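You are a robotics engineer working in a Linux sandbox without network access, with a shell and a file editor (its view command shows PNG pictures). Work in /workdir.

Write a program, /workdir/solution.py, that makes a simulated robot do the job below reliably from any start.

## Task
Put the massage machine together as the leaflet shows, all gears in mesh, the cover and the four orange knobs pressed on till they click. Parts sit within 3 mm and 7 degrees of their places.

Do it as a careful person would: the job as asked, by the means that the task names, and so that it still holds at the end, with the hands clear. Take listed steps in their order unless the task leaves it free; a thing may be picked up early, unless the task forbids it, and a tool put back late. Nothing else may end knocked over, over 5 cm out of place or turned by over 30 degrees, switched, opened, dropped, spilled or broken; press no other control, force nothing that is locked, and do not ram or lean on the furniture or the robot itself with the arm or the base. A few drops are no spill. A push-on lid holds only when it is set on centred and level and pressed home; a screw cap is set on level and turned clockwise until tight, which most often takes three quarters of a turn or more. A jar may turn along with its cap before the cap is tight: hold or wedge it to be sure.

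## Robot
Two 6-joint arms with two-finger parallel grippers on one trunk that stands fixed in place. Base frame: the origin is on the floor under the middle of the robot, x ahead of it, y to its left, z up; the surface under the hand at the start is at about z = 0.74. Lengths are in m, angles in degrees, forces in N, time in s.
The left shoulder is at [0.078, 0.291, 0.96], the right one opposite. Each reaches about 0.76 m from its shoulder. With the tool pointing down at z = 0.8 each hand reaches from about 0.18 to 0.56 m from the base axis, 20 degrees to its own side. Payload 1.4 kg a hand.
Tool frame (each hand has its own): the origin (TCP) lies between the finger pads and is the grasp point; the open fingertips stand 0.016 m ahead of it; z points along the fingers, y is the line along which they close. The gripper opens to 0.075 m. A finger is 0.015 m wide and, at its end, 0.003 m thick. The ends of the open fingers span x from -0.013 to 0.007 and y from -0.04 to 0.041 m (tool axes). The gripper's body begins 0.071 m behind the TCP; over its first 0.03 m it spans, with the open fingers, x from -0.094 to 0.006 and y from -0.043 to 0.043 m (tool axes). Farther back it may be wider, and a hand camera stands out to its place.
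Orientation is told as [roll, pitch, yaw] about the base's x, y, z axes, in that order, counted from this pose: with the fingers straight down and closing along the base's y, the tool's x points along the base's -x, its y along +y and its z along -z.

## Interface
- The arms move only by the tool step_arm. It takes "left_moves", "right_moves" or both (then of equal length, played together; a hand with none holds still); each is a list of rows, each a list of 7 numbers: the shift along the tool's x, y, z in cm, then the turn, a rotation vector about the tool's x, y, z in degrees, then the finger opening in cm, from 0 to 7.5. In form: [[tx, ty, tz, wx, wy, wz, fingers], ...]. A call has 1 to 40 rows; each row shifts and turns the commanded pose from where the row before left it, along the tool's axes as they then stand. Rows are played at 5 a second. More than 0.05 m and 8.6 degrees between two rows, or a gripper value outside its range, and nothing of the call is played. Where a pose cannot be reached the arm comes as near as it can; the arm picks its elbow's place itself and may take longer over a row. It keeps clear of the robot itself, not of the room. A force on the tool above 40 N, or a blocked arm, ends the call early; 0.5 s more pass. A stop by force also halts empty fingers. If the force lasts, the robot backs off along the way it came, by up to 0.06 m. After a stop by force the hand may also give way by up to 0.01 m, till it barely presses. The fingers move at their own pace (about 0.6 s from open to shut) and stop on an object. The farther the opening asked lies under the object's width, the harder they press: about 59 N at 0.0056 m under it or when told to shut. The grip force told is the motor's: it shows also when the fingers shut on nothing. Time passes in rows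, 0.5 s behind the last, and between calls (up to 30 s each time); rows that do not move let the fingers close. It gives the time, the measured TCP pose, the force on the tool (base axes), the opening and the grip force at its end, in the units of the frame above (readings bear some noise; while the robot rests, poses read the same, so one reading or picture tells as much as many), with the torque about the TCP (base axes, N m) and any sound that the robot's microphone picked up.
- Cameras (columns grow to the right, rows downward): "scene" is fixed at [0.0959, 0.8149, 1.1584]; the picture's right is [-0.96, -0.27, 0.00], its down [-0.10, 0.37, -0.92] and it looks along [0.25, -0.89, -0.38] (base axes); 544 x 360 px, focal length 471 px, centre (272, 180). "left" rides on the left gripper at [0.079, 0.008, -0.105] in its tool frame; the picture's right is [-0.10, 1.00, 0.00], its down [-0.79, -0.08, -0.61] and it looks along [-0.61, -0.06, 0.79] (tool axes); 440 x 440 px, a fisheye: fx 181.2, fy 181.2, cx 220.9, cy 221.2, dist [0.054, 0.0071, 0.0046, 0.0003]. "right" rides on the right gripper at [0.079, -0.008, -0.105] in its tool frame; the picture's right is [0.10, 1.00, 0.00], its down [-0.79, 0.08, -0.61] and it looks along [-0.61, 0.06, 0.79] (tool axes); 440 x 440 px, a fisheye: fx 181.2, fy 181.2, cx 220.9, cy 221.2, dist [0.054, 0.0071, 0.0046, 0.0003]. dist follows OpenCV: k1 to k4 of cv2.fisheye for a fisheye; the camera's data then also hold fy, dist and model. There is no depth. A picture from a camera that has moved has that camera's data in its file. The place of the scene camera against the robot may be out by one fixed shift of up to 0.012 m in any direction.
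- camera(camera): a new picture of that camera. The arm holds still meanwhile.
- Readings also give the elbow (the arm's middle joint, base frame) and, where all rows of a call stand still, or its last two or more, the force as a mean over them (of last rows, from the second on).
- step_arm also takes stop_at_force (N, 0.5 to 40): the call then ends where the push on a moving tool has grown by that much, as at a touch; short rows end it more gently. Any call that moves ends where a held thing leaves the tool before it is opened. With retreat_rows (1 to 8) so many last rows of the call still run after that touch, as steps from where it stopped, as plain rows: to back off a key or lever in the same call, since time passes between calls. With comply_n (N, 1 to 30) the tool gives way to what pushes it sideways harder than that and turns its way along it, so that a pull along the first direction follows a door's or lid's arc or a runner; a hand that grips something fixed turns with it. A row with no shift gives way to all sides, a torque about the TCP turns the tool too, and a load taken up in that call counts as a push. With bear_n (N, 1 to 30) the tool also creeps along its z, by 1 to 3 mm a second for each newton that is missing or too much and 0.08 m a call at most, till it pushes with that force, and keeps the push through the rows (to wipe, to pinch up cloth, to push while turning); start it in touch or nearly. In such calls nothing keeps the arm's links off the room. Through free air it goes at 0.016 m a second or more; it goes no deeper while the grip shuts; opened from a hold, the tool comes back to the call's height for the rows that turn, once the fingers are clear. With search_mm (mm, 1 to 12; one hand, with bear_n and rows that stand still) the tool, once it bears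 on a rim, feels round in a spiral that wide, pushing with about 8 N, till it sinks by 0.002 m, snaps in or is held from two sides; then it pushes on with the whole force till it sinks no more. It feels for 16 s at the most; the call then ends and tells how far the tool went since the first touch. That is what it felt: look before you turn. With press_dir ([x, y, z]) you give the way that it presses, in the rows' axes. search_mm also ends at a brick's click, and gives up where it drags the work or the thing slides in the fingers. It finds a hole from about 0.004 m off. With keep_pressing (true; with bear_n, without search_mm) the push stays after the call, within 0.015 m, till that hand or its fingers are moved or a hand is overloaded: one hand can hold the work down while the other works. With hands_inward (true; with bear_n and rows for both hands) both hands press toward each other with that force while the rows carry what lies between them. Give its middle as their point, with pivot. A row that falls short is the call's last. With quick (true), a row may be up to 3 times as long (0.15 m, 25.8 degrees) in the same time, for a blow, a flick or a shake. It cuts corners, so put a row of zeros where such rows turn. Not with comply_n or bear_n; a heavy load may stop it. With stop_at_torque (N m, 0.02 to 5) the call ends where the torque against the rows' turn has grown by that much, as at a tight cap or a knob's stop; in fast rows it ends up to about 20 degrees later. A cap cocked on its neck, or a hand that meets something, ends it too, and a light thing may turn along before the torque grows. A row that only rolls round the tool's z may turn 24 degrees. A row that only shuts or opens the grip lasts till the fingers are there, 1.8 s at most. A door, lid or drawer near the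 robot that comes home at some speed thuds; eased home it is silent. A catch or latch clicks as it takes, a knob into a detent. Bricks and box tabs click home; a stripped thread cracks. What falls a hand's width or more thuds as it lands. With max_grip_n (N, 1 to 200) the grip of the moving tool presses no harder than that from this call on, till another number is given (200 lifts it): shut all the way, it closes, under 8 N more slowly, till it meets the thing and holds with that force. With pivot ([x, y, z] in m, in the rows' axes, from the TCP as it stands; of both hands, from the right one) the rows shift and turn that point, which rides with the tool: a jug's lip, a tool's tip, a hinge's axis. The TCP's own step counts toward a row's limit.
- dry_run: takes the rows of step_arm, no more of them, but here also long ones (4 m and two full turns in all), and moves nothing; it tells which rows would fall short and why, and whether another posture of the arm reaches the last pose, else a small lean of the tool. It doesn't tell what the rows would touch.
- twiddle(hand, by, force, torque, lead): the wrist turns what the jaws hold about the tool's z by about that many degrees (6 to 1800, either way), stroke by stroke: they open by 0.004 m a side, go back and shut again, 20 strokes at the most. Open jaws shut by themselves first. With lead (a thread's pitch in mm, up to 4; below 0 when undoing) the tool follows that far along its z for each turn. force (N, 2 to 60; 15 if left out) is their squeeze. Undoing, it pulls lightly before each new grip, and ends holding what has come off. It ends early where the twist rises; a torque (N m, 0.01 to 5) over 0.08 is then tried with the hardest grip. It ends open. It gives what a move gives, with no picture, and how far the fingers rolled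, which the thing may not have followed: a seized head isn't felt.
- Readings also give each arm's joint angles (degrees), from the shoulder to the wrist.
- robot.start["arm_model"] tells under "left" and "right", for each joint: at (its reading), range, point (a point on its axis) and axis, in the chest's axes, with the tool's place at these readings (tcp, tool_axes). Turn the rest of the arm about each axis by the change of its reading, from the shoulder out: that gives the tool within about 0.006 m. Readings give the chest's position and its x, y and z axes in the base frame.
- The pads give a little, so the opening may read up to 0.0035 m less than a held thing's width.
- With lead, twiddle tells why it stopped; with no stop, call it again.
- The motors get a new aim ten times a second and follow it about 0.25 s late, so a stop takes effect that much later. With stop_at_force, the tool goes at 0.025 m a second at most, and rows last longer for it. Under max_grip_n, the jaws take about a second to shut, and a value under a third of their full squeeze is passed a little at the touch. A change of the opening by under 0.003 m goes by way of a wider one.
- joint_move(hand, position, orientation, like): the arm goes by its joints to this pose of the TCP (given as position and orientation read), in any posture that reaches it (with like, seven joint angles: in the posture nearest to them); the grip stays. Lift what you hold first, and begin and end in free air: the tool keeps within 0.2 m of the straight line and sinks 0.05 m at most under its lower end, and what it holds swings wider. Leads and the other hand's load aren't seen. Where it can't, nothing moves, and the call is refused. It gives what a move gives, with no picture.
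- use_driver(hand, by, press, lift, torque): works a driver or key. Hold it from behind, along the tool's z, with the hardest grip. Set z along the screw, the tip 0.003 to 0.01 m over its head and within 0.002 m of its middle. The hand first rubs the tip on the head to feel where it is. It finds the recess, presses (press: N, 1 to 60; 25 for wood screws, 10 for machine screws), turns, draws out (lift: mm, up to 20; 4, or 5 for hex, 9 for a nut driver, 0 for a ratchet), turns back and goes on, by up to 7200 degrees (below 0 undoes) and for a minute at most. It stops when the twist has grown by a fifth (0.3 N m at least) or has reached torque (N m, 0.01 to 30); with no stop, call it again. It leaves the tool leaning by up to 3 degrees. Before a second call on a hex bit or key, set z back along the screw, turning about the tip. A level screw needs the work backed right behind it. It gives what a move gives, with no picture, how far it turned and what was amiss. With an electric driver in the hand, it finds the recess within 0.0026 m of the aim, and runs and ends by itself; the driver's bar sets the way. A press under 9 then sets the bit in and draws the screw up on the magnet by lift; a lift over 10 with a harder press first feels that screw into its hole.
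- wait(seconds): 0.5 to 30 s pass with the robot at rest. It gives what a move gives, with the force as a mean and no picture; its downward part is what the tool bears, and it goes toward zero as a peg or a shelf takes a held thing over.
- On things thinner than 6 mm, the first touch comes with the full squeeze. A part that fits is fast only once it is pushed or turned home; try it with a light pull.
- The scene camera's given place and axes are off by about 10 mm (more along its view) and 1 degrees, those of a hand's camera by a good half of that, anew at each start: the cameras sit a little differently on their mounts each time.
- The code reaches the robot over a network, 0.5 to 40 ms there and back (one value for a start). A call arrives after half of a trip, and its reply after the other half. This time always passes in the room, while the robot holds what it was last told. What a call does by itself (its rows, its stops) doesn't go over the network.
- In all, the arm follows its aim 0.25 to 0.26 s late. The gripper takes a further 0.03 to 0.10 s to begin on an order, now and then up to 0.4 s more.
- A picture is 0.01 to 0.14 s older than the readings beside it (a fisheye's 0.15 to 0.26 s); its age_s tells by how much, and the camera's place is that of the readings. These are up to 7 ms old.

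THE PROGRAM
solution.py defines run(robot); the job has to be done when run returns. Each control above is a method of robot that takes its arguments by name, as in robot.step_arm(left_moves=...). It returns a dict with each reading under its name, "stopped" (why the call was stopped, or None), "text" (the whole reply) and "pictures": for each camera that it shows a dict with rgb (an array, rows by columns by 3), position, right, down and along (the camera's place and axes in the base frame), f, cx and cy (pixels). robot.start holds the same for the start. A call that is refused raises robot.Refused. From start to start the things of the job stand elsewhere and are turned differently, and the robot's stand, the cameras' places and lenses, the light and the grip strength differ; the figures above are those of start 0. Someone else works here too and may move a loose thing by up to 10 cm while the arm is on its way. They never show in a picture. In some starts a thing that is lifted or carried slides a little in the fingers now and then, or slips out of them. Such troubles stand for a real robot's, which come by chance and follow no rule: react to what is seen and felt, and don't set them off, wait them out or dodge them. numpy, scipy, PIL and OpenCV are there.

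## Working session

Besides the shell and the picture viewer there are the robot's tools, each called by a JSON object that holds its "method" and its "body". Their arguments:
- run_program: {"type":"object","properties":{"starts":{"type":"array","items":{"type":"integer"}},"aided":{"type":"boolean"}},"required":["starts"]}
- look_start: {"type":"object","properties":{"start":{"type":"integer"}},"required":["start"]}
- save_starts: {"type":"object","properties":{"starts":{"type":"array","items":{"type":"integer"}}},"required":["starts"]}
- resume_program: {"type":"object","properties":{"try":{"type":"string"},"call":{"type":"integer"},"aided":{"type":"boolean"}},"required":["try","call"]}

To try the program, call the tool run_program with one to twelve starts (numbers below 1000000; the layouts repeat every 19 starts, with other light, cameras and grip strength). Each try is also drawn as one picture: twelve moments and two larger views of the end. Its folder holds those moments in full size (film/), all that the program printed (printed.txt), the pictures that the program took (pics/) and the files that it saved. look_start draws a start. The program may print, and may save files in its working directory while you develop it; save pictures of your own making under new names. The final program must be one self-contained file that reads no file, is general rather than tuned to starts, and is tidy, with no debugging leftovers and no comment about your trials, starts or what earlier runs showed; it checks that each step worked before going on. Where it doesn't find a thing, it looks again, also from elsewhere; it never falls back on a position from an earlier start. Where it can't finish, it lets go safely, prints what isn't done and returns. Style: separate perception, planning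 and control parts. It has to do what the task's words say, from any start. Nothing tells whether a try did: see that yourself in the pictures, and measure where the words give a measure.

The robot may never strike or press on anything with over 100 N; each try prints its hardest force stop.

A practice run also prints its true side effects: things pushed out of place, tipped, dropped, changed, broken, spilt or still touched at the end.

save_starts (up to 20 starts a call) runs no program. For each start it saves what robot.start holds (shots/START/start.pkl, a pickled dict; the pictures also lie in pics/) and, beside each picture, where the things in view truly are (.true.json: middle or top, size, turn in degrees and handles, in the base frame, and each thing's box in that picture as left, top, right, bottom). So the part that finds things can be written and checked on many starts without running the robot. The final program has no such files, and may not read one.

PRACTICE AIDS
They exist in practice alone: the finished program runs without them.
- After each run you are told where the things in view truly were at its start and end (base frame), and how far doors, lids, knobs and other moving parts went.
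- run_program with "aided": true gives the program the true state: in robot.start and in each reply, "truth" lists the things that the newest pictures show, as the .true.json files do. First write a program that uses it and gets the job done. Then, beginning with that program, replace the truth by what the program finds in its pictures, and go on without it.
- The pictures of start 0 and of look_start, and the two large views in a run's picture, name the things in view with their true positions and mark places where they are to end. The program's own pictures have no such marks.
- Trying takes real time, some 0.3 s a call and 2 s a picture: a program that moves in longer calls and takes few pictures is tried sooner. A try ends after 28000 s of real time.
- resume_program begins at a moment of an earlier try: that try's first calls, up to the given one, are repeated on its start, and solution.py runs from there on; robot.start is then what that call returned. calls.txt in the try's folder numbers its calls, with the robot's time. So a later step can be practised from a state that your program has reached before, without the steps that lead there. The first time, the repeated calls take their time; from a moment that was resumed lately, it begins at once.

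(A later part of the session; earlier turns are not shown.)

```bash
cd /workdir && cat src/45_scene.py
```

```text
# ----------------------------------------------------------------------------
# Perception: what is known of the scene, and what a picture adds to it
# ----------------------------------------------------------------------------
HOUSING_SHAPE = housing_shape()
HOUSING_BOX = Prism(oblong(110, 75, 14.5, (2, 2)), 0, 50)
TABLE_LOW, TABLE_HIGH = np.array([140, -560]), np.array([790, 560])
FIRM = (0.4, 0.3, 0.2, 0.004, 0.02, 0.01)  # how far a held part gives at the fingertips ...
TIPPED = (4, 0.5, 0.2, 0.012, 0.07, 0.015)  # ... and how far once it has tipped


class Part:
    """`place` is in the base frame while the part is loose, the tool's while held, the housing's once mounted."""

    def __init__(self, kind, place):
        self.kind, self.place = kind, place
        self.sure = True  # whether it has been seen where it was expected since it was gripped
        self.votes = np.zeros(6)  # of a drive gear: for the tooth that its square shaft points to
        self.origin = place  # where it last stood on the table

    @property
    def astray(self):
        """Whether a loose part lies on or in some other thing."""
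        return self.place[2, 3] > TABLE + 5 or tilt_of(self.place) > 4 * DEG

    def hulls(self, frame=np.eye(4)):
        return [apply(frame @ self.place, hull) for hull in self.kind.solid.hulls()]

    def weigh_turn(self, picture, fit):
        """Settles how a drive gear's shaft is turned, by all pictures of it so far."""
        if self.kind is DRIVE:
            self.votes = self.votes + square_votes(picture, fit.seen)
            tooth = self.votes.argmax()
            self.place, self.votes = self.place @ pose(rot_z(tooth * 15 * DEG)), np.roll(self.votes, -tooth)


def along_pads(tool, distance):
    """A level shift in the direction that the shut fingers leave free."""
    return pose(at=distance * np.cross(tool[:3, 1], (0, 0, 1)))


def guises(kind):
    """A motor may also lie on its side."""
    return (MOTOR, FALLEN) if kind in (MOTOR, FALLEN) else (kind,)


def parts_in_view(pictures, kind, low, high, count):
    """The parts of this kind between two corners of the table."""
    parts = [Part(guise, place) for guise in guises(kind) for place in find_parts(pictures, guise, low, high, count)]
    if len(parts) > count:
        parts.sort(key=lambda part: 0.15 * (part.kind is FALLEN) - part.kind.agreement(pictures, part.place))
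    return parts[:count]


class Scene:
    def __init__(self):
        self.calibration = Calibration()
        self.machine_found = False
        self.leaflet = self.platform = None
        self.loose, self.mounted = [], []
        self.footing = []  # spots known to be on the table
        self.dropped = self.drop_site = None  # the part that a hand lost last, and the spot over which it did

    @property
    def housing(self):
        return self.calibration.housing

    @property
    def cover(self):
        return next((part for part in self.mounted if part.kind is COVER), None)

    def machine_shape(self):
        drives, discs = ([part.place for part in self.mounted if part.kind is kind] for kind in (DRIVE, DISC))
        return closed_shape(drives, discs) if self.cover else HOUSING_SHAPE

    def machine_height(self):
        return max([HOUSING_BOX.high] + [part.place[2, 3] + part.kind.solid.height for part in self.mounted])

    def mounted_hulls(self, kinds=KINDS):
        return [hull for part in self.mounted if part.kind in kinds for hull in part.hulls(self.housing)]

    def foreseen(self, seats, kept):
        """The scene as it will be when these seats are filled, with loose parts of one kind kept."""
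        future, kinds = copy.copy(self), {seat.kind for seat in seats} - {kept}
        future.mounted = self.mounted + [Part(seat.kind, seat.drawn) for seat in seats]
        future.loose = [part for part in self.loose if part.kind not in kinds]
        return future

    def track_machine(self, picture, arm):
        """Fits the machine near where it is expected, and learns from it where the hand truly is.

        Returns whether enough of it was seen to be sure of its place.
        """
        seen, doubt = self.calibration.expect(arm.hand, arm.q, arm.play)
        if not self.machine_found or picture.steepness(self.housing[:3, 3]) < 0.45:
            return False
        clear = picture.without(self.mounted_hulls([KNOB] if self.cover else KINDS))
        fit = fit_edges(clear, seen, self.machine_shape(), 4 * doubt, WIDEST)
        moved = self.calibration.is_news(arm.hand, arm.q, arm.play, fit)
        sure = fit.both_ways(35 if moved else 18) > 0.37 and fit.share(least=90 if moved else 60) > 0.45
        if sure and moved:
            self.calibration.loosen_housing((5, 5, 0.03))
        if sure or (fit.share(least=50) > 0.55 and not moved):
            self.calibration.learn(arm.hand, arm.q, arm.play, fit)
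        return sure

    def search_machine(self, picture, arm):
        """Seeks the machine all over the picture."""
        guesses = [box @ pose(rot_z(turn)) for box in boxes_on_table(picture, 51, 10) for turn in (0, np.pi)]
        if self.mounted:
            guesses = [g for g in guesses if np.cos(yaw_of(g) - yaw_of(self.housing)) > 0]
        spread = (30, 30, 3, 0.01, 0.01, 0.1) if self.mounted else (30, 30, 30, 0.1, 0.1, 0.1)
        fits = [fit_edges(picture, inv(picture.pose) @ g, self.machine_shape(), spread, WIDEST) for g in guesses]
        fits = [f for f in fits if f.share(least=200) > 0.5 and f.both_ways(45) > 0.37
                and (self.mounted or f.share(RIDGE, VALLEY) > 0.35)]
        if not fits:
            return False
        fit = max(fits, key=lambda f: f.share(least=200) + f.share(RIDGE, VALLEY))
        if not self.machine_found or self.calibration.is_news(arm.hand, arm.q, arm.play, fit):
            self.calibration.set_housing(picture.pose @ fit.seen)
        self.calibration.learn(arm.hand, arm.q, arm.play, fit)
        self.machine_found = True
        return True

    def machine_hulls(self):
        return [apply(self.housing, np.vstack([HOUSING_BOX.at(0), HOUSING_BOX.at(54)]))] + self.mounted_hulls()

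    def table_only(self, picture):
        """The picture without the machine, the leaflet and the platform."""
        face = leaflet_points(self.leaflet, np.linspace(-215, 215, 12), np.linspace(3, 310, 8)[:, None])
        return picture.without([face.reshape(-1, 3)] + self.machine_hulls()).without_platform(self.platform)

    def view_of(self, picture, place):
        """The picture without what may stand in front of a loose part at this place."""
        part, eye = apply(inv(self.housing), [place[:3, 3], picture.pose[:3, 3]])[:, :2]
        size, picture = HOUSING_BOX.outline.max(0), picture.without_platform(self.platform)
        if (np.abs(part) < size).all():
            return self.past_walls(picture, place)
        in_front = (np.minimum(np.abs(part), eye * np.sign(part)) > size).any()
        return picture.without([] if in_front else self.machine_hulls())

    def past_walls(self, picture, place):
        """The picture without those walls of the housing that may hide a part at this place in it."""
        x, y, z = np.abs(apply(inv(self.housing), place[:3, 3]))
        low, high = (apply(self.housing, HOUSING_BOX.at(level)) for level in (0, HOUSING_BOX.high))
        near = facing((low, np.roll(low, -1, 0) - low), picture.pose[:3, 3]) > 0
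        panels = np.stack([low, high, np.roll(high, -1, 0), np.roll(low, -1, 0)], 1)
        return picture.without(panels[near] if x < 105 and y < 70 and z < 42 else [])

    def missing(self, kind):
        return kind.count - sum(part.kind.name == kind.name for part in self.mounted + self.loose)

    def seek_dropped(self, pictures):
        """Finds the parts like the dropped one near where it fell, also on and in other things."""
        finds, clear = [], [picture.without_platform(self.platform) for picture in pictures]
        for kind in guises(self.dropped.kind):
            for place in stray_places(clear, kind, self.drop_site, self.housing):
                views = kind.best_views([self.view_of(picture, place) for picture in pictures], place)
                part = Part(kind, kind.seek_askew(views[:4], place))
                finds.append((kind.agreement(views[:8], part.place), part))
        known = [self.housing @ part.place for part in self.mounted if part.kind is self.dropped.kind]
        for agreement, part in sorted(finds, key=lambda find: -find[0]):
            is_new = all(np.linalg.norm((part.place - place)[:3, 3]) > 12 for place in known)
            if agreement > 0.8 and is_new and self.missing(part.kind):
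                part.place, part.origin = part.place if part.astray else upright(part.place), self.dropped.origin
                known.append(part.place)
                self.loose.append(part)

    def take_stock(self, pictures):
        """Finds all loose parts anew."""
        if self.leaflet is None:
            self.leaflet, self.platform = find_leaflet(pictures), find_platform(pictures)
        self.loose = []
        if self.dropped and self.missing(self.dropped.kind):
            self.seek_dropped(pictures)
        table = [self.table_only(picture) for picture in pictures]
        rest = [picture.without([hull for part in self.loose for hull in part.hulls()]) for picture in table]
        for kind in KINDS:
            if self.missing(kind):
                self.loose += parts_in_view(rest, kind, TABLE_LOW, TABLE_HIGH, self.missing(kind))
        for part, picture in itertools.product([part for part in self.loose if part.kind is DRIVE], table):
            fit = DRIVE.fit(picture, part.place, (3, 3, 1, 0.006, 0.006, 0.03))
            if fit.share(least=100) > 0.5 and np.linalg.norm(fit.seen[:3, 3]) < 300:
                part.weigh_turn(picture, fit)
        for part in self.loose:
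            if not part.astray and part.kind.agreement(table, part.place) > 0.7:
                self.footing += list(np.vstack(part.hulls())[:, :2])

    def see_loose(self, picture, part, turn_known):
        """Fits a loose part where it is expected. Returns whether it is there."""
        picture, kind = self.view_of(picture, part.place), part.kind
        place = part.place if part.astray else upright(part.place)
        if turn_known:
            fits = [kind.fit(picture, place @ shift(*at), (4, 4, 1, 0.006, 0.006, 0.05))
                    for at in ((0, 0), *circle(5, count=4))]
            fit = max(fits, key=kind.match)
        else:
            fit = kind.seek(picture, place)
        if kind.match(fit) < 0.67:
            return False
        moved = change(place, fit.place)
        teeth = round(moved[5] / (15 * DEG)) if kind is DRIVE else 0
        place = (fit.place if part.astray else upright(fit.place)) @ pose(rot_z(-teeth * 15 * DEG))
        fit = kind.fit(picture, place, (6, 6, 1.3, 0.004, 0.004, 0.05), 0.012)
        part.place = fit.place if part.astray else upright(fit.place) @ shift(z=fit.place[2, 3] - TABLE)
        part.votes = part.votes * (np.linalg.norm(moved[:2]) < 10)
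        part.weigh_turn(picture, fit)
        return True

    def hides(self, picture, part):
        """Whether the platform or the machine covers much of a loose part."""
        pixels = picture.pixels(np.vstack(part.hulls()))
        return self.view_of(picture, part.place).shows(pixels).sum() < 0.6 * picture.shows(pixels).sum()

    def seek_loose(self, picture, part):
        """Seeks a part that is no longer in its place round about it."""
        at = part.place[:2, 3]
        others = [other.place[:2, 3] for other in self.loose if other is not part]
        for found in parts_in_view([self.table_only(picture)], part.kind, at - 130, at + 130, part.kind.count):
            if all(np.linalg.norm(found.place[:2, 3] - other) > 25 for other in others):
                part.kind, part.place, part.votes = found.kind, found.place, found.votes
                return True
        return False

    def see_gripped(self, picture, arm):
        """Finds how a part that has not been lifted yet lies in the shut fingers."""
        part = arm.load
        part.place[1, 3] -= apply(part.place, (0, 0, part.kind.level))[1]
        places = [along_pads(arm.tool, by) @ arm.tool @ part.place for by in (0, -4, 4)]
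        fits = [part.kind.fit(picture, place, (2, 2, 0.7, 0.01, 0.01, 0.1), 0.02) for place in places]
        fit = max(fits, key=lambda f: f.share(least=25) + 0.1 * (f is fits[0]))
        seen = fit.share(least=25) > 0.35 and not self.hides(picture, Part(part.kind, fit.place))
        part.sure = seen and fit is fits[0]
        if seen:
            part.place = inv(arm.tool) @ fit.place
            part.weigh_turn(picture, fit)
        return seen

    def see_held(self, picture, arm):
        """Follows a part that may have slid down or tipped in the fingers. Returns whether it was seen."""
        part, tips = arm.load, arm.tool @ shift(z=14)
        picture = self.past_walls(picture, arm.tool @ part.place)
        place, sliding = arm.tool @ part.place, (0, 0, 3, 0, 0, 0) if part.sure else (2, 2, 3, 0, 0, 0.1)

        def fit(move, spread, size_doubt, passes):
            doubt = doubt_at(inv(place) @ tips, spread) + covariance(sliding)
            return part.kind.fit(picture, move @ place, doubt, size_doubt, passes)

        fits = [fit(shift(z=-slid), FIRM, 0.04 if part.sure else 0.015, NARROW) for slid in (0, 5, 10)]
        if part.kind is COVER and fits[0].share() < 0.62:
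            fits += [fit(tips @ pose(rot_y(tipped * DEG)) @ inv(tips) @ shift(z=-slid), TIPPED, 0.01, WIDEST)
                     for slid in (0, 7, 13) for tipped in range(-32, 33, 8)]
        elif not part.sure:
            fits += [fit(along_pads(arm.tool, by), FIRM, 0.015, NARROW) for by in (-4, 4)]
        best = max(fits, key=lambda f: f.share(least=25) + (0.05 if part.kind is COVER else 0.2) * (f is fits[0]))
        seen = best.share(least=25) > (0.46 if part.kind is COVER else 0.35)
        if seen:
            part.place, part.sure = inv(arm.tool) @ best.place, part.sure or best is fits[0]
        return seen

    def see_in_seat(self, picture, kind, goal):
        """Place in the housing of a part that stands at or straight over its goal, or None."""
        picture = self.past_walls(picture, self.housing @ goal)
        fits = [kind.fit(picture, self.housing @ shift(z=z) @ goal, (0.6, 0.6, 3, 0.01, 0.01, 0.08))
                for z in (0, 5, 10)]
        fit = max(fits, key=lambda f: f.share(least=25))
        return inv(self.housing) @ fit.place if fit.share(least=25) > 0.3 else None

    def see_disc_turn(self, picture, disc):
        """Finds anew, by its pins and its knobs, how a mounted disc is turned."""
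        knobs = [part for part in self.mounted
                 if part.kind is KNOB and np.linalg.norm((part.place - disc.place)[:2, 3]) < DISC.solid.radius]
        shape = disc_shape(DISC.solid, KNOB.solid, [apply(inv(disc.place), knob.place[:3, 3]) for knob in knobs])
        seen = inv(picture.pose) @ self.housing @ disc.place
        fits = [fit_edges(picture, seen @ pose(rot_z(turn * DEG)), shape, (0.7, 0.7, 0.7, 0.015, 0.015, 0.08), NARROW)
                for turn in (0, -8, 8, -16, 16)]
        fit = max(fits, key=lambda f: f.share(LIGHT, RED, least=100) + 0.02 * (f is fits[0]))
        if fit.share(LIGHT, RED, least=100) > 0.1:
            turn = disc.place @ pose(rot_z(yaw_of(inv(seen) @ fit.seen))) @ inv(disc.place)
            for part in knobs + [disc]:
                part.place = turn @ part.place
```

```bash
cd /workdir && cat tmp/r1.py; echo ------; cat tmp/r2.py; echo -----; cat tmp/q7.py; echo ----; cat dev/harness.py; echo ----; cat dev/stock.py; echo ----; cat dev/plansim.py
```

```text
import sys;sys.path.insert(0,'/workdir/dev')
from stock import *
sc,P=survey(36,149,0,14)
print(sc.leaflet[:3,3],yaw_of(sc.leaflet)/DEG)
explain(sc,P,DRIVE,[690,-222])
------
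import sys;sys.path.insert(0,'/workdir/tmp')
from q7 import *
sc,N=scene_at(36,147,lambda n:n['call']>190 and not n['load'])
print([ (p.kind.name) for p in sc.mounted])
steps=leaflet_steps()
done=[s for st in steps[:4] for s in st]
seat=steps[-1][0]
ahead=[o for st in steps[4:] for o in st if o is not seat]
later=Planner(sc.foreseen(ahead,KNOB));pl=Planner(sc)
for part in [p for p in sc.loose if p.kind is KNOB]:
    print(part.place[:2,3],'can_take later',later.can_take(part),'now',pl.can_take(part),'ways',[(p.hand,round(p.lean/DEG),round(p.heading/DEG),round(float(p.cost),1)) for p in sorted(pl.via_table(part,seat,later),key=lambda p:p.cost)[:4]])
part=[p for p in sc.loose if p.kind is KNOB and abs(p.place[1,3]-205)<9][0]
for P,tag in ((pl,'now'),(later,'later')):
  rel=Relief(P.scene,part)
  for g in GRIPS[KNOB]:
   for hand in SIDE:
    for yaw in g.yaws:
        row=[(l,rel.crowding(apply(part.place@g.tool(yaw,l),g.swept())),P.room(hand,part.place@g.tool(yaw,l))/DEG) for l in LEANS]
        row=[r for r in row if r[1]<np.inf and r[2]>-3]
        if row: print(tag,g.tip,hand,round(wrap(yaw+yaw_of(part.place))/DEG),' '.join('%d:%.1f/%.0f'%(l/DEG,c,r) for l,c,r in row))
-----
import sys;sys.path.insert(0,'/workdir/dev')
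from stock import *
def scene_at(run,s,pred):
    L,N=loadrun(run,s);n=[n for n in N if pred(n)][0]
    sc,P=survey(run,s,0)
    h=n['housing'];sc.calibration.state[72:]=h[0,3],h[1,3],yaw_of(h)
    sc.mounted=[Part(KN[k],pl) for k,pl in n['mounted']];sc.loose=[Part(KN[k],pl) for k,pl in n['loose']]
    for k,pl in N[14]['loose']: sc.footing+=list(np.vstack(Part(KN[k],pl).hulls())[:,:2])
    return sc,N
if __name__=='__main__':
  for s in (7,10):
    sc,N=scene_at(32,s,lambda n:any(k=='cover' and tilt_of(pl)>.1 for k,pl in n['loose']))
    pickle.dump(sc,open(f'/workdir/tmp/sc{s}.pkl','wb')) if 0 else None
    part=[p for p in sc.loose if p.kind is COVER][0];pl=Planner(sc);rel=Relief(sc,part);g=GRIPS[COVER][0]
    print(s,part.place)
    for hand,yaw in itertools.product(SIDE,g.yaws):
        print(hand,round(yaw/DEG),' '.join('%d:%.1f/%.0f[%s]'%(l/DEG,rel.crowding(apply(part.place@g.tool(yaw,l),hand_points(g.wide))),pl.room(hand,part.place@g.tool(yaw,l))/DEG,','.join('%.0f'%pl.pose_cost(hand,sc.housing@flat(0,0,t,43.7)@g.tool(yaw,l),hand_points(g.ajar),rel) for t in (0,np.pi))) for l in LEANS))
    print(len(pl.free_spots(part)))
----
import pickle, os, time, traceback, builtins
np.set_printoptions(precision=1,suppress=True,linewidth=200)
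def print(*a,**k):
    with open('dev.txt','a') as f: builtins.print(*a,**k,file=f)
U=np.array([1,1,1,57.3,57.3,57.3])
class Logged:
    def __init__(s,robot): s._r=robot; s.start=robot.start; s.Refused=robot.Refused; s.log=[('start',{},robot.start)]; s.notes=[]
    def __getattr__(s,name):
        if name.startswith('__'): raise AttributeError(name)
        def f(**k):
            r=getattr(s._r,name)(**k); s.log.append((name,k,r))
            extra={a:b for a,b in r.items() if not a.startswith(('left_','right_','chest','left joints','right joints')) and a not in('text','time','pictures','truth','taken') and not a.startswith('stopped in') and b is not None}
            if name!='dry_run' and extra or name=='dry_run' and 'would fall' in r['text']: print(f"  #{len(s.log)-1} t{r.get('time')}",name,{a:b for a,b in k.items() if 'moves' not in a and a!='press_dir'},str(extra)[:230])
            return r
        return f
    def note(s,**k): s.notes.append(dict(k,call=len(s.log)-1))
    def save(s): pickle.dump((s.log,s.notes),open('log.pkl','wb'))
WORD={'battery':'battery','motor':'motor','idler':'idler','drive gear':'drive','cover':'cover','disc':'disc','knob':'knob'}
def true_rel(job,kind,near):
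    "true place of the part of this kind nearest to `near` (housing frame)"
    T=job.rig.reply.get('truth') or []
    H=[t for t in T if 'housing' in t['name']]
    if H: job.trueH=flat(H[0]['centre'][0]*1e3,H[0]['centre'][1]*1e3,H[0]['yaw']*DEG)
    if not T or not hasattr(job,'trueH'): return None
    C=[(apply(inv(job.trueH),np.array(t['centre'])*1e3)-(0,0,t['size'][2]*500),t) for t in T if WORD[kind.name] in t['name']]
    if not C: return None
    c,t=min(C,key=lambda c:np.linalg.norm(c[0]-near[:3,3]))
    return np.r_[c-near[:3,3],wrap(t['yaw']*DEG-yaw_of(job.trueH)-yaw_of(near),kind.period)/DEG,t['tilt']]
def wrap_method(cls,name,after=None,before=None):
    old=getattr(cls,name)
    def new(self,*a,**k):
        if before: before(self,*a,**k)
        r=old(self,*a,**k)
        if after: after(self,r,*a,**k)
        return r
    setattr(cls,name,new)
JOB=[None]
def ncall(): return len(JOB[0].rig.robot.log)-1
def held_line(job,arm,tag):
    ins=getattr(job,'ins',None)
    if arm.load is None or ins is None or ins.turn is None: return
    g=ins.goal
    m=inv(job.scene.housing)@arm.tool@arm.load.place
    e=np.r_[m[:3,3]-g[:3,3],change(pose(g[:3,:3]),pose(m[:3,:3]))[3:]/DEG]
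    print(f'  #{ncall()} {tag} est',e,'true',true_rel(job,arm.load.kind,g) if tag[:4] in('look','held') else '','F',np.array(arm._value('wrist_force')),'w%.1f'%arm.opening)
def after_look(job,r,arm,*a,**k):
    job.rig.robot.note(kind='look',hand=arm.hand,q=arm.q,play=arm.play,pose=r[0].pose,tool=arm.tool,housing=job.scene.housing,seen=r[1],opening=arm.opening,gains=arm.gains,
        load=arm.load and (arm.load.kind.name,arm.load.place),mounted=[(p.kind.name,p.place) for p in job.scene.mounted],loose=[(p.kind.name,p.place) for p in job.scene.loose])
    held_line(job,arm,'look' if r[1] else 'look(no machine)')
wrap_method(Hands,'look',after_look)
wrap_method(Scene,'see_held',lambda s,r,p,arm:held_line(JOB[0],arm,'held' if r else 'held(not seen)'))
wrap_method(Scene,'see_gripped',lambda s,r,p,arm:print(f'  #{ncall()} gripped',r,'w%.1f'%arm.opening,arm.load.place[:3,3]))
wrap_method(Scene,'see_loose',lambda s,r,p,part,k:print(f'  #{ncall()} loose',r,part.place[:2,3],round(yaw_of(part.place)/DEG),'true-est',true_rel(JOB[0],part.kind,inv(s.housing)@part.place)))
wrap_method(Scene,'take_stock',lambda s,r,*a:print('stock',[(p.kind.name[:3],*p.place[:2,3].round().astype(int).tolist()) for p in s.loose],'housing',s.housing[:2,3],round(yaw_of(s.housing)/DEG),'missing',[k.name for k in KINDS if s.missing(k)]))
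wrap_method(Scene,'see_disc_turn',lambda s,r,p,d:print(f'  #{ncall()} disc turn %.1f -> %.1f'%(d.y0/DEG,yaw_of(d.place)/DEG),'true-est',true_rel(JOB[0],DISC,d.place)),lambda s,p,d:setattr(d,'y0',yaw_of(d.place)))
wrap_method(Arm,'trim',lambda arm,r,tool,*a,**k:print(f'  #{ncall()} trim',arm.miss0,'->',(arm.tool@shift(z=16)-tool@shift(z=16))[:3,3],change(tool,arm.tool)[3:]/DEG,'n',ncall()-arm.n0),
    lambda arm,tool,*a,**k:arm.__dict__.update(n0=ncall(),miss0=(arm.tool@shift(z=16)-tool@shift(z=16))[:3,3]))
wrap_method(Arm,'bear',lambda arm,r,*a,**k:held_line(JOB[0],arm,'bear%g%s'%(a[0],'w' if len(a)>2 else '')))
wrap_method(Part,'weigh_turn',lambda s,r,p,f:s.kind is DRIVE and print('  votes',s.votes))
def before_pick(job,plan):
    job.ins=None;job.plan=plan
    print(f"#{ncall()} t{job.rig.reply['time']:.0f} PICK {plan.part.kind.name} {plan.hand} lean {plan.lean/DEG:.0f} heading {wrap(plan.heading)/DEG:.0f} width {plan.grip.width} cost {plan.cost:.1f}",'via table' if plan.stops else '')
wrap_method(Hands,'pick',None,before_pick)
def before_grip(arm,opening,**k):
    if opening==0 and not JOB[0].ins: print(f'  #{ncall()} at grasp',change(JOB[0].plan.grasp(),arm.tool)[:2],'z %.1f'%(arm.tool-JOB[0].plan.grasp())[2,3])
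wrap_method(Arm,'grip',None,before_grip)
wrap_method(Insertion,'__init__',lambda s,r,*a:setattr(JOB[0],'ins',s))
wrap_method(Scene,'see_in_seat',lambda s,r,p,kind,goal:print(f'  #{ncall()} home?' if any(a.load for a in JOB[0].rig.arms.values()) else 'DONE',kind.name,None if r is None else change(goal,r)*U,'true',true_rel(JOB[0],kind,goal)))
wrap_method(Insertion,'press',None,lambda s,f:print('PRESS',f))
wrap_method(Hands,'__init__',lambda job,r,*a:JOB.__setitem__(0,job))
_run=run
def run(robot):
    robot=Logged(robot)
    try: _run(robot)
    except Exception: print(traceback.format_exc());builtins.print('CRASH')
    finally: robot.save()
wrap_method(Scene,'seek_dropped',lambda s,r,*a:print('STRAYS',s.dropped.kind.name,[('astray' if p.astray else 'table','F'*(p.kind is FALLEN),apply(inv(s.housing),p.place[:3,3]).round().tolist(),round(tilt_of(p.place)/DEG)) for p in s.loose]))
----
import sys;sys.path.insert(0,'/workdir/dev')
from shw import *
def survey(run,s,a=0,count=14):
    L,N=loadrun(run,s);N=[n for n in N if n['call']>=a][:count]
    sc=Scene();h=N[-1]['housing'];sc.calibration.state[72:]=h[0,3],h[1,3],yaw_of(h)
    P=[picn(L,n) for n in N]
    sc.leaflet,sc.platform=find_leaflet(P),find_platform(P)
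    sc.mounted=[Part(KN[k],pl) for k,pl in N[-1]['mounted']]
    return sc,P
def explain(sc,P,kind,at):
    P=[sc.table_only(p) for p in P]
    axes=[np.arange(a-80,a+80,2.) for a in at];pts=np.stack(np.meshgrid(*axes,TABLE+kind.level),-1)[:,:,0]
    V=[TopView(p,pts) for p in P];S=[kind.spot(v) for v in V]
    marks=cv2.GaussianBlur(sum(v.weight*np.maximum(s,0) for v,s in zip(V,S))/(sum(v.weight for v in V)+.1),(0,0),1)
    print('mark',marks[33:48,33:48].max(),'w',np.array([v.weight[40,40] for v in V]),'spot',np.array([s[35:46,35:46].max() for s in S]))
    ims=[]
    for i in np.argsort([-v.weight[40,40] for v in V])[:4]:
        f=kind.seek(P[i],flat(*at));print(i,'share %.2f'%f.share(least=40),f.count,f.place[:3,3])
        X=apply(f.seen,kind.solid(inv(f.seen)[:3,3])[0]);X=X[P[i].shows(P[i].project(X))]
        ims.append(zoom(P[i],P[i].pixels(np.r_[at,750]),60,330,[X],label=i,gain=1.1))
    save(grid(ims,4))
if __name__=='__main__':
    run,s,a=map(int,sys.argv[1:4]);explain(*survey(run,s,a),KN[sys.argv[4]],list(map(float,sys.argv[5:7])))
----
import sys;sys.path.insert(0,'/workdir/dev')
from stock import *
import os,glob,time
def cached(run,s):
    f=f'/workdir/tmp/scene_{run}_{s}.pkl'
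    if not os.path.exists(f):
        L,N=loadrun(run,s)
        k=next(i for i,n in enumerate(N) if n['loose'])
        sc,P=survey(run,s,0,k)
        pickle.dump((sc.leaflet,sc.platform,N[k]['housing'],N[k]['loose']),open(f,'wb'))
    return pickle.load(open(f,'rb'))
def scene(run,s,seed=0):
    leaf,plat,h,loose=cached(run,s)
    sc=Scene();sc.leaflet,sc.platform=leaf,plat;sc.calibration.state[72:]=h[0,3],h[1,3],yaw_of(h)
    sc.loose=[Part(KN[k],p) for k,p in loose];sc.machine_found=True
    sc.footing=[pt[:2] for p in sc.loose for pt in np.vstack(p.hulls())]
    if seed:
        r=np.random.default_rng(seed);sp=Calibration.ARM_SPREAD*1;sp[30:]=0;sp[6]=7
        for a in (0,36): sc.calibration.state[a:a+36]+=r.uniform(-1.5,1.5,36)*sp
    return sc
class FakeJob(Job):
    def __init__(s,sc):
        s.scene=sc;s.planner=Planner(sc);s.steps=leaflet_steps();s.failed=[];s.out=[]
    def fetch(s,kind,make):
        t=time.time();plans=sorted(make(),key=lambda p:p.cost)
        if not plans: raise Lost(kind.name+str([p.place[:2,3].round() for p in s.scene.loose if p.kind is kind]))
        p=plans[0];s.out.append(f"{kind.name[:3]}{p.hand[0].upper()}{p.lean/DEG:.0f}{'*' if p.stops else ''}"+(f"({p.cost:.0f})" if p.cost>5 else ''))
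        if p.stops:
            p.part.place=p.stops[s.planner.best_turn(p,p.held(),p.stops) or 0]
        else:
            s.scene.loose.remove(p.part);p.part.place=p.seat.goal();p.seat.part=p.part;p.seat.done=True;s.scene.mounted.append(p.part)
        if len(s.out)>30: raise Lost('loop')
def sim(run,s,seed):
    j=FakeJob(scene(run,s,seed))
    try:
        for seats in j.steps:
            if seats[0].kind in (DRIVE,COVER): j.clear_the_way()
            for seat in seats: j.fill(seat)
    except Lost as e: j.out.append('FAIL '+str(e))
    return j.out
ALL=[(21,s) for s in (0,3,7,10,11,13)]+[(22,s) for s in (1,2,4,5,6,8,9,12,15,16,17,18)]+[(23,s) for s in (14,28,9)]
if __name__=='__main__':
    from multiprocessing import Pool
    seeds=[int(a) for a in sys.argv[1].split(',')]
    todo=[(r,s,k) for r,s in ALL if not sys.argv[2:] or str(s) in sys.argv[2:] for k in seeds]
    with Pool(2) as pool:
        for t,o in zip(todo,pool.starmap(sim,todo,1)): print(t,' '.join(o),flush=True)
```

```bash
cd /workdir && ./build.sh && cat src/35_finding.py
```

```text
# ----------------------------------------------------------------------------
# Perception: finding the loose parts and the leaflet
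# ----------------------------------------------------------------------------
MAP_CELL = 2.0
ON_TABLE = (8, 8, 1.5, 0.008, 0.008, 0.3)  # doubt about the place of a part that stands on the table
TILTS = [nudge((0, 0, 0, *axis, 0)) for axis in ((0, 0), *circle(0.28, count=6))]


class TopView:
    """A picture redrawn on a level grid of points, in logarithms of colour."""

    def __init__(self, picture, points):
        pixels, steepness = picture.pixels(points), picture.steepness(points)
        self.shown = (picture.shows(pixels) & (steepness > 0.4)).astype(np.float32)
        self.weight = cv2.blur(self.shown, (11, 11)) ** 2 * steepness ** 4
        self.colour = np.log(np.maximum(picture.sample(pixels), 0) + 8)
        self.grey = self.colour.mean(-1)

    def ring_mean(self, values, inner, outer, waves=0):
        """Mean of the values on a ring round each cell, or the size of a wave that runs round the ring."""
        steps = np.arange(-np.ceil(outer / MAP_CELL), np.ceil(outer / MAP_CELL) + 1) * MAP_CELL
        offsets = steps + 1j * steps[:, None]
        ring = ((np.abs(offsets) >= inner) & (np.abs(offsets) <= outer)) * np.exp(1j * waves * np.angle(offsets))

        def total(image, kernel):
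            return cv2.filter2D(image.astype(np.float32), -1, kernel, borderType=cv2.BORDER_CONSTANT)

        covered = np.maximum(total(self.shown, np.abs(ring)), 0.6 * np.abs(ring).sum())
        mean = total(values * self.shown, ring.real) / covered
        return np.hypot(mean, total(values * self.shown, ring.imag) / covered) if waves else mean


def by_colour(red, blue, width, inner, outer, gain=1):
    def spot(view):
        tint = view.colour[..., ::2] - view.colour[..., 1:2]
        alike = np.exp(-0.5 * ((tint - (red, blue)) ** 2).sum(-1) / width ** 2)
        return gain * (view.ring_mean(alike, 0, inner) - view.ring_mean(alike, outer, outer + 6))
    return spot


def by_darkness(view):
    blurred = cv2.GaussianBlur(view.grey, (0, 0), 1)
    darker = np.clip((cv2.dilate(blurred * view.shown, np.ones((41, 41))) - view.grey - 0.35) / 0.4, 0, 1)
    tint = np.abs(view.colour[..., 0] - view.colour[..., 2])
    return view.ring_mean(darker * (tint < 0.35), 12, 40) - view.ring_mean(darker, 48, 54)


def by_teeth(view):
    fine = np.clip(view.grey - cv2.GaussianBlur(view.grey, (0, 0), 2), -0.12, 0.12)
    return 65 * view.ring_mean(fine, 27, 32, 24)


@dataclasses.dataclass(eq=False)
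class Kind:
    """A sort of part, and how it is found. A part that has fallen over is another kind of the same name."""

    name: str
    count: int
    solid: Solid
    period: float  # it looks the same after a turn by this much
    spot: object  # marks it in a top view ...
    level: float  # ... that is drawn at this height over its foot
    shrink: float  # by this share it looks smaller than its solid
    usual: float  # this share of its edges shows in a fair picture
    turns: tuple = (0,)  # its turn is sought from these degrees first ...
    fine_turns: tuple = (0,)  # ... and from these once its place is known

    def match(self, fit):
        return fit.share(least=40) / self.usual

    def fit(self, picture, place, spread, size_doubt=0.04, passes=NARROW):
        """Fits the shape near a place in the base frame; `size_doubt` tells how well its size gives its distance."""
        ray = np.r_[apply(inv(place), picture.pose[:3, 3]) - (0, 0, self.level), 0, 0, 0]
        prior, doubt = inv(picture.pose) @ place @ nudge(-self.shrink * ray), covariance(spread)
        loose = doubt + np.outer(ray, ray) * size_doubt ** 2
        fit = fit_edges(picture, prior, self.solid, loose, passes)
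        fit.place = place @ nudge(doubt @ np.linalg.solve(loose, change(prior, fit.seen)))
        return fit

    def agreement(self, pictures, place):
        """How well the shape at this place matches all the pictures together."""
        fits = [self.fit(picture, place, (3, 3, 1, 0.006, 0.006, 0.08)) for picture in pictures]
        return sum(fit.found.sum() for fit in fits) / max(sum(fit.count for fit in fits), 40) / self.usual

    def seek(self, picture, place):
        """Fits the shape in any turn, near a place and on its plane."""
        rough, plane = WIDE if len(self.turns) > 6 else NARROW, place
        for moves, passes in (([pose(rot_z(a * DEG)) for a in self.turns], rough),
                              ([shift(*at) for at in ((0, 0), *circle(9, count=6))], rough),
                              ([pose(rot_z(a * DEG)) for a in self.fine_turns], NARROW)):
            fits = [self.fit(picture, laid_on(plane, place) @ move, ON_TABLE, passes=passes) for move in moves]
            fit = max(fits, key=lambda f: f.score)
            place = fit.place
        return fit

    def fit_all(self, pictures, place, spread, passes):
        """The place near this one that suits several pictures best; their own places are a little in doubt."""
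        doubt, slop = doubt_at(shift(z=self.level), spread), covariance((1, 1, 1, 0.01, 0.01, 0.01))
        info, pull = 0.1 * np.linalg.inv(doubt), np.zeros(6)
        for fit in (self.fit(picture, place, doubt, 0.01, passes) for picture in pictures):
            weight = np.linalg.solve(np.eye(6) + fit.info @ slop, fit.info) * fit.score ** 2
            info, pull = info + weight, pull + weight @ change(place, fit.place)
        return place @ nudge(np.linalg.solve(info, pull))

    def seek_askew(self, pictures, place):
        """Fits the shape in any turn and tilt, near a place at any height."""
        turns, fine_turns = ([pose(rot_z(a * DEG)) for a in angles] for angles in (self.turns, self.fine_turns))
        tilts = [shift(z=self.level) @ tilt @ shift(z=-self.level) for tilt in TILTS]
        rough = WIDEST if self is COVER else WIDE
        for moves, passes in ((turns, rough), (tilts, rough), ([np.eye(4)], rough), (fine_turns, NARROW)):
            places = [self.fit_all(pictures, place @ move, (8, 8, 8, 0.15, 0.15, 0.2), passes) for move in moves]
            places = [self.fit_all(pictures, place, (3, 3, 3, 0.07, 0.07, 0.1), NARROW) for place in places]
            place = max(places, key=lambda place: self.agreement(pictures, place) - 0.3 * tilt_of(place))
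        return place

    def best_views(self, pictures, place):
        """The pictures, those that show this place best first."""
        def merit(picture):
            shown = picture.shows(picture.pixels(apply(place, self.solid.base))).mean()
            return shown * picture.steepness(place[:3, 3]) ** 2 / np.linalg.norm((picture.pose - place)[:3, 3])

        return sorted(pictures, key=merit, reverse=True)


BATTERY = Kind("battery", 1, Solid(Prism(oblong(25.6, 10.6, 0, (10, 22)), 0.3, 33.6, COOL)),
               period=180 * DEG, spot=by_colour(-0.44, 0.5, 0.2, 28, 44, 2), level=20, shrink=0.016, usual=0.78,
               turns=tuple(range(-90, 90, 15)))
MOTOR = Kind("motor", 1, Solid(Prism(circle(16, count=48), 0, 18.5),
                               Prism(cog(10, 10, 14.4, 2.1, 0.95), 19, 29, WARM, sides=False),
                               Prism(circle(7, count=24), 29, 39.7, WARM)),
             period=36 * DEG, spot=by_colour(0.3, -1.1, 0.33, 8, 24), level=27, shrink=0.032, usual=0.65,
             turns=(-12, 0, 12))
FALLEN = Kind("motor", 1, Lying(Solid(Prism(circle(16), 0, 18.5, GREY), Prism(circle(13.5), 19, 29, WARM, WARM),
                                      Prism(circle(7, count=16), 29, 39.7, WARM, NONE)), 27),
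              period=360 * DEG, spot=by_colour(0.3, -1.1, 0.33, 8, 24, 2), level=16, shrink=0.02, usual=0.58,
              turns=tuple(range(0, 360, 20)))
IDLER = Kind("idler", 2, Solid(Prism(cog(12, 12.6, 17, 2.1, 1.3), 0, 8, RED, sides=False),
                               Prism(circle(8.1, count=24), 8, 20, RED)),
             period=30 * DEG, spot=by_colour(0.95, -0.13, 0.28, 11, 24), level=10, shrink=0.023, usual=0.63,
             turns=(-10, 0, 10))
DRIVE = Kind("drive gear", 2, Solid(Prism(cog(24, 27.7, 32, 2.1, 1.4), 0, 8, LIGHT, LIGHT, sides=False),
                                    Prism(circle(11.1), 8, 32), Prism(oblong(6.1, 6.1, 0, (5, 5)), 32, 42)),
             period=90 * DEG, spot=by_teeth, level=8, shrink=0.025, usual=0.5, turns=(-5, 0, 5))
COVER = Kind("cover", 1, Solid(Prism(oblong(110, 75, 14.3, (24, 36)), 6.3, 9.6),
                               Prism(oblong(10.5, 49.6, 1.6, (24, 6)), 9.6, 24.3),
                               marks=[arc((s * 60.15, 0), 12.3, 9.6, 28, STEP) for s in (1, -1)]),
             period=180 * DEG, spot=None, level=9, shrink=0.006, usual=0.69)
DISC = Kind("disc", 2, Solid(Prism(circle(43.1, count=80), 0, 6, DARK), Prism(circle(11.25), 6, 21.7, DARK),
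                             *[Prism(circle(4, (s * 29, 0), 12), 6, 15, STEP, LIGHT) for s in (1, -1)]),
            period=180 * DEG, spot=by_darkness, level=6, shrink=0.017, usual=0.65, fine_turns=tuple(range(0, 180, 10)))
KNOB = Kind("knob", 4, Ball(14.3, 11.4, RED),
            period=360 * DEG, spot=by_colour(0.5, -0.52, 0.17, 10, 22), level=12, shrink=0.018, usual=0.63)
KINDS = (BATTERY, MOTOR, IDLER, DRIVE, COVER, DISC, KNOB)


def laid_on(plane, place):
    """The place, set flat onto the plane of another pose."""
    local = inv(plane) @ place
    return plane @ flat(*local[:2, 3], yaw_of(local), 0)


def upright(place):
    return laid_on(shift(z=TABLE), place)


def marked_places(pictures, kind, low, high, z):
    """Marks of this kind at a height between two corners: how strong each is, its place and its best pictures."""
    axes = [np.arange(a - kind.solid.radius - 15, b + kind.solid.radius + 15, MAP_CELL) for a, b in zip(low, high)]
    points = np.stack(np.meshgrid(*axes, z + kind.level), -1)[:, :, 0]
    views = [TopView(picture, points) for picture in pictures]
    signs = np.array([cv2.GaussianBlur(view.weight * np.maximum(kind.spot(view), 0), (0, 0), 1) for view in views])
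    marks = signs.sum(0) / (sum(view.weight for view in views) + 0.1)
    inside = ((points[..., :2] > low) & (points[..., :2] < high)).all(-1)
    peaks = np.argwhere((marks == cv2.dilate(marks, np.ones((13, 13)))) & (marks > 0.2) & inside)
    return [(marks[r, c], flat(*points[r, c, :2], 0, z), [pictures[i] for i in np.argsort(-signs[:, r, c])[:3]])
            for r, c in sorted(peaks, key=lambda cell: -marks[tuple(cell)])]


def straight_edges(picture, points):
    """How clearly the picture shows, on a grid of points, an end and a side of the housing through each."""
    pixels = picture.pixels(points)
    shown = cv2.erode(picture.shows(pixels).astype(np.uint8), np.ones((3, 3)))
    image = np.log(np.maximum(picture.sample(pixels), 0) + 15)
    dx, dy = (np.linalg.norm(cv2.Sobel(image, cv2.CV_32F, *d), axis=-1) for d in ((1, 0), (0, 1)))
    return (cv2.dilate(cv2.blur(np.clip(dx - 2 * dy, 0, 0.6) * shown, (1, 29)), np.ones((1, 7))),
            cv2.dilate(cv2.blur(np.clip(dy - 2 * dx, 0, 0.6) * shown, (47, 1)), np.ones((7, 1))))


def box_places(pictures, plane, reach):
    """Rectangles of the housing's size on a plane, within reach of its origin: how clear each is, and its place."""
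    steps, found = np.arange(-reach, reach + 1, 4.0), []
    grid = np.stack(np.meshgrid(steps, steps, 0), -1)[:, :, 0]
    for turned in [plane @ pose(rot_z(yaw * DEG)) for yaw in range(-90, 90, 6)]:
        ends, sides = np.sqrt(np.abs([straight_edges(picture, apply(turned, grid)) for picture in pictures])).mean(0)
        score = sum(np.roll(ends, s * 27, 1) + np.roll(sides, s * 18, 0) for s in (1, -1))
        for r, c in np.argwhere((score == cv2.dilate(score, np.ones((15, 15)))) & (score > 0.8)):
            found.append((score[r, c], turned @ pose(at=grid[r, c])))
    return found


def distinct(found, count):
    """The places of the best finds, but none that is much like a better one."""
    places = []
    for _, place, *_ in sorted(found, key=lambda find: -find[0]):
        if len(places) < count and all(np.linalg.norm((place - other)[:2, 3]) > 20
                                       or abs(wrap(yaw_of(place) - yaw_of(other), np.pi)) > 0.15 for other in places):
            places.append(place)
    return places


def boxes_on_table(picture, height, count):
    """Places of things on the table that show a rectangle of the housing's size at this height."""
    found = box_places([picture], flat(420, -60, 0, TABLE + height), 520)
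    return [upright(place) for place in distinct(found, count)]


def find_parts(pictures, kind, low, high, count):
    """Places of parts of this kind on the table between two corners, the surest first."""
    if kind is COVER:
        for picture in pictures[::-1]:
            for guess in boxes_on_table(picture, kind.level, 4):
                fit = fit_edges(picture, inv(picture.pose) @ guess, kind.solid, ON_TABLE, WIDEST)
                if fit.share(least=200) > 0.6:
                    return [upright(picture.pose @ fit.seen)]
        return []
    found, demand = [], min(0.46, 0.89 / len(pictures) ** 0.25)  # a faint mark tells more where many pictures agree
    for mark, place, views in marked_places(pictures, kind, low, high, TABLE)[:count + 3]:
        fits = [kind.seek(picture, place) for picture in views]
        fit = max(fits, key=kind.match)
        if kind.match(fit) > max(0.54, demand / np.sqrt(mark)):
            found.append((sum(map(kind.match, fits + [fit])) * np.sqrt(mark), upright(fit.place)))
    return [place for _, place in sorted(found, key=lambda f: -f[0])[:count]]


def stray_places(pictures, kind, at, housing):
    """Rough places of parts of this kind that may have fallen onto or into other things near a point."""
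    if kind is COVER:
        planes = [flat(*at, 0, TABLE + z) @ tilt for z in (30, 62) for tilt in TILTS]
        planes += [housing @ flat(0, 0, side * 90 * DEG, 56) @ pose(rot_y(slope), (wall, 0, 0))
                   for side, wall in enumerate((110, 75, 110, 75)) for slope in (0.4, 0.58)]
        views = kind.best_views(pictures, planes[0])[:5]
        found = [find for plane in planes for find in box_places(views, plane, 220)]
        return [place @ shift(z=-kind.level) for place in distinct(found, 12)]
    heights = TABLE + np.arange(0, 76, 15)
    return distinct([find for z in heights for find in marked_places(pictures, kind, at - 130, at + 130, z)], 8)


def leaflet_points(foot, across, up):
    """Points on the leaflet's sloping face."""
    across, up = np.broadcast_arrays(across, up)
    return apply(foot, np.stack([up * np.cos(60 * DEG), across, up * np.sin(60 * DEG)], -1))


def find_leaflet(pictures):
    """Pose of the middle of the leaflet's foot: there its print looks the same from all sides."""
    across = np.arange(-440, 441, 5.0)

    def agreement(x, yaw):
        points = leaflet_points(flat(x, 0, yaw), across, np.arange(15, 240, 5.0)[:, None])
        prints, shown = [], []
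        for picture in pictures:
            pixels = picture.pixels(points)
            grey = np.log(np.maximum(picture.sample(pixels), 0).mean(-1) + 15)
            shown.append(picture.shows(pixels))
            detail = cv2.GaussianBlur(grey, (0, 0), 1) - cv2.GaussianBlur(grey, (0, 0), 4)
            prints.append(np.clip(detail, -0.15, 0.15) * shown[-1])
        shared = (np.sum(prints, 0) ** 2 - np.sum(np.square(prints), 0)) / np.maximum(np.sum(shown, 0), 3) ** 2
        windows = np.convolve(np.sqrt(np.maximum(shared.mean(0), 0)), np.ones(81), "same")
        return windows.max(), x, yaw, across[windows.argmax()]

    best = max(agreement(x, yaw) for x in np.arange(480, 800, 20) for yaw in (-8 * DEG, 0, 8 * DEG))
    for step in (10, 5):
        best = max(agreement(best[1] + i * step, best[2] + j * step * 0.4 * DEG)
                   for i, j in itertools.product((-1, 0, 1), repeat=2))
    return flat(best[1], 0, best[2]) @ shift(y=best[3] + 10)


def find_platform(pictures):
    """Pose of the front of the robot's platform, from its outline against what lies below."""
    def contrast(x, yaw):
        front, total = flat(x, 0, yaw, 0), 0
        for picture in pictures:
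            z = PLATFORM[int(picture.pose[0, 3] < x)]
            points = apply(front, [[(side, y, z) for y in range(-400, 401, 10)] for side in (-1.5, 1.5)])
            pixels = picture.pixels(points)
            grey = np.log(np.maximum(picture.sample(pixels), 0).mean(-1) + 15)
            total += (np.clip(grey[1] - grey[0], -0.3, 0.3) * picture.shows(pixels).all(0)).sum()
        return total, x, yaw

    _, x, yaw = max(contrast(x, yaw) for x in np.arange(140, 186, 1.5) for yaw in np.radians(np.arange(-2, 2.1, 0.5)))
    return flat(x, 0, yaw, 0)
```

```bash
cd /workdir && cat src/10_geometry.py | sed -n 1,153p; cat src/25_solids.py | sed -n 60,130p
```

```text
# ----------------------------------------------------------------------------
# Geometry and kinematics (lengths in mm, angles in radians, poses as 4 x 4)
# ----------------------------------------------------------------------------
DEG = np.pi / 180
SIDE = {"left": 1, "right": -1}
DOWN = np.diag([-1.0, 1.0, -1.0])
TABLE = 740.0
PLATFORM = (800.0, 860.0)  # heights of the slab that carries the arms
WRIST_TO_TCP = np.array([44.0, 0.0, 166.3])
JOINT_LOW = np.radians([-140, -88, -65, -178, -88, -118])
JOINT_HIGH = np.radians([140, 118, 85, -2, 88, 118])


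def rot_x(a):
    c, s = np.cos(a), np.sin(a)
    return np.array([[1, 0, 0], [0, c, -s], [0, s, c]])


def rot_y(a):
    c, s = np.cos(a), np.sin(a)
    return np.array([[c, 0, s], [0, 1, 0], [-s, 0, c]])


def rot_z(a):
    c, s = np.cos(a), np.sin(a)
    return np.array([[c, -s, 0], [s, c, 0], [0, 0, 1]])


def pose(rot=None, at=(0, 0, 0)):
    m = np.eye(4)
    if rot is not None:
        m[:3, :3] = rot
    m[:3, 3] = at
    return m


def shift(x=0.0, y=0.0, z=0.0):
    return pose(at=(x, y, z))


def flat(x, y, yaw=0.0, z=TABLE):
    return pose(rot_z(yaw), (x, y, z))


def inv(m):
    return pose(m[:3, :3].T, -m[:3, :3].T @ m[:3, 3])


def apply(m, points):
    return np.asarray(points, float) @ m[:3, :3].T + m[:3, 3]


def nudge(d):
    """Pose from a shift and a rotation vector."""
    return pose(cv2.Rodrigues(np.array(d[3:], float))[0], d[:3])


def change(a, b):
    """Shift and rotation vector that lead from pose a to pose b, in a's axes."""
    m = inv(a) @ b
    sine = np.array([m[2, 1] - m[1, 2], m[0, 2] - m[2, 0], m[1, 0] - m[0, 1]]) / 2
    size = np.linalg.norm(sine)
    angle = np.arctan2(size, (np.trace(m) - 2) / 2)
    turn = sine * angle / max(size, 1e-15) if angle < 3 else Rotation.from_matrix(m[:3, :3]).as_rotvec()
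    return np.concatenate([m[:3, 3], turn])


def between(a, b, u):
    return a @ nudge(change(a, b) * u)


def covariance(spread):
    return np.diag(np.square(spread, dtype=float)) if np.ndim(spread) == 1 else spread


def doubt_at(frame, spread):
    """Covariance of a pose whose doubt is given along and about the axes of a frame fixed to it."""
    r, carry = frame[:3, :3], np.zeros((6, 6))
    carry[:3, :3] = carry[3:, 3:] = r
    carry[:3, 3:] = np.cross(frame[:3, 3], r.T).T
    return carry @ covariance(spread) @ carry.T


def tilt_of(m):
    return np.arccos(np.clip(m[2, 2], -1, 1))


def yaw_of(m):
    return np.arctan2(m[1, 0], m[0, 0])


def wrap(a, period=2 * np.pi):
    return (a + period / 2) % period - period / 2


def unit(v):
    return v / np.linalg.norm(v, axis=-1, keepdims=True)


def tool_pose(at, yaw=0.0, lean=0.0):
    """Fingers down; with lean they point outward, about the line along which they close."""
    return pose(rot_z(yaw) @ rot_y(-lean) @ DOWN, at)


def shoulder_of(hand):
    return np.array([60.0, 300 * SIDE[hand], 960])


def links(hand, q):
    """Frames of the six joints and of the tool."""
    steps = (pose(rot_z(q[0]), shoulder_of(hand)), pose(rot_y(q[1]), (20, 0, 0)),
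             pose(rot_y(q[2]), (0, 0, 264)), pose(rot_y(q[3]), (245, 0, 60)),
             pose(rot_x(q[4]), (0, 0, -74)), pose(rot_z(q[5])), pose(DOWN, DOWN @ WRIST_TO_TCP))
    return list(itertools.accumulate(steps, np.matmul))


def forward(hand, q):
    return links(hand, q)[-1]


def inverse(hand, tool):
    """Joint angles for a tool pose, or None where the arm is too short."""
    w = apply(tool, -WRIST_TO_TCP) - shoulder_of(hand)
    azimuth = np.arctan2(w[1], w[0])
    m = rot_z(-azimuth) @ tool[:3, :3] @ DOWN
    pitch = np.arctan2(m[0, 2], m[2, 2])
    out, up = np.hypot(w[0], w[1]) - 20 + 74 * np.sin(pitch), w[2] + 74 * np.cos(pitch)
    upper, fore = 264.0, np.hypot(245, 60)
    c = (out ** 2 + up ** 2 - upper ** 2 - fore ** 2) / (2 * upper * fore)
    if abs(c) > 1:
        return None
    bend = np.arccos(c)
    shoulder = np.arctan2(out, up) - np.arctan2(fore * np.sin(bend), upper + fore * c)
    elbow = bend - np.pi / 2 + np.arctan2(60, 245)
    return np.array([azimuth, shoulder, elbow, pitch - shoulder - elbow,
                     -np.arcsin(np.clip(m[1, 2], -1, 1)), np.arctan2(m[1, 0], m[1, 1])])


def joint_room(q):
    """Angle left to the nearest end of a joint's range."""
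    return -1.0 if q is None else min((q - JOINT_LOW).min(), (JOINT_HIGH - q).min())


def gravity_torques(frames):
    """Rough torque of the arm's own weight at each joint, in N m."""
    at = [f[:3, 3] for f in frames]
    masses = ((1.0, (at[1] + at[2]) / 2, 1), (1.0, (at[2] + at[3]) / 2, 2), (0.4, at[3], 3),
              (0.4, at[4], 4), (0.7, apply(frames[5], (0, 0, -70)), 5))
    torques = np.zeros(6)
    for j, column in enumerate((2, 1, 1, 1, 0, 2)):
        arm = sum(m * (p - at[j]) for m, p, k in masses if k >= j) * 9.81e-3
        torques[j] = frames[j][1, column] * arm[0] - frames[j][0, column] * arm[1]
    return torques

    def __init__(self, *prisms, marks=()):
        self.prisms, self.marks = prisms, marks
        self.height = max(p.high for p in prisms)
        self.radius = max(np.linalg.norm(p.outline, axis=1).max() for p in prisms)
        self.base = prisms[0].at(0)
        self.half = int(self.radius / self.CELL) + 3
        self.relief = np.full((2 * self.half + 1,) * 2, -1.0, np.float32)
        for p in sorted(prisms, key=lambda p: p.high):
            corners = np.rint((p.outline / self.CELL + self.half) * 16).astype(np.int32)
            cv2.fillPoly(self.relief, [corners], float(p.high), shift=4)
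        self.relief = cv2.erode(self.relief, np.ones((3, 3)))

    def _blocked(self, points, towards, steps):
        path = points[:, None] + steps[:, None] * towards[:, None]
        cells = np.clip(np.rint(path[..., :2] / self.CELL).astype(int) + self.half, 0, 2 * self.half)
        return ((self.relief[cells[..., 1], cells[..., 0]] > path[..., 2]) & (path[..., 2] > 0)).any(1)

    def all_edges(self, eye):
        rows, steps = [], np.geomspace(0.8, 1.6 * self.height, 24)
        for prism in self.prisms:
            points, tangents, turned, outer = prism.edges(eye)
            view = unit(eye - points)
            outward = unit(np.cross(tangents, view) + 1e-9)
            free = outer & ~self._blocked(points + 0.6 * outward, -view, steps)
            kinds = np.where(free, prism.look, prism.crease)
            rows.append((points, tangents, kinds, turned & (kinds != NONE)))
        rows += [(*mark, np.ones(len(mark[0]), bool)) for mark in self.marks]
        points, tangents, kinds, shown = join(rows)
        shown[shown] = ~self._blocked(points[shown], unit(eye - points[shown]), steps)
        return points, tangents, kinds, shown

    def __call__(self, eye):
        *curve, shown = self.all_edges(eye)
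        return only(curve, shown)

    def hulls(self):
        return [np.vstack([p.at(p.low), p.at(p.high)]) for p in self.prisms]


class Ball(Solid):
    """A ball with a flat foot."""

    def __init__(self, radius, centre, look):
        levels = centre + radius * np.array([0.45, 0.75, 0.92, 1.0])
        super().__init__(*[Prism(circle(radius * u, count=16), 0, z) for u, z in zip((1, 0.89, 0.66, 0.39), levels)])
        self.centre, self.look = np.array([0, 0, centre]), look

    def all_edges(self, eye):
        distance = np.linalg.norm(eye - self.centre)
        view = unit(eye - self.centre)
        u = unit(np.cross((0.6, 0.8, 0), view))
        axes = np.array([u, np.cross(view, u), view])
        points, tangents, kinds = arc((0, 0), self.radius * np.sqrt(1 - (self.radius / distance) ** 2),
                                      self.radius ** 2 / distance, 60, self.look)
        points = points @ axes + self.centre
        return points, tangents @ axes, kinds, points[:, 2] > 0.3


class Lying(Solid):
    """A round solid on its side, with its top toward x; `origin` is a height on its axis."""

    def __init__(self, solid, origin):
        half = solid.height / 2
        super().__init__(Prism(oblong(half, solid.radius) + (half - origin, 0), 0, 2 * solid.radius))
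        self.solid, self.foot = solid, pose(rot_y(90 * DEG), (-origin, 0, solid.radius))
        self.base = apply(self.foot, solid.base)

    def all_edges(self, eye):
        points, tangents, kinds, shown = self.solid.all_edges(apply(inv(self.foot), eye))
        return apply(self.foot, points), tangents @ self.foot[:3, :3].T, kinds, shown
```

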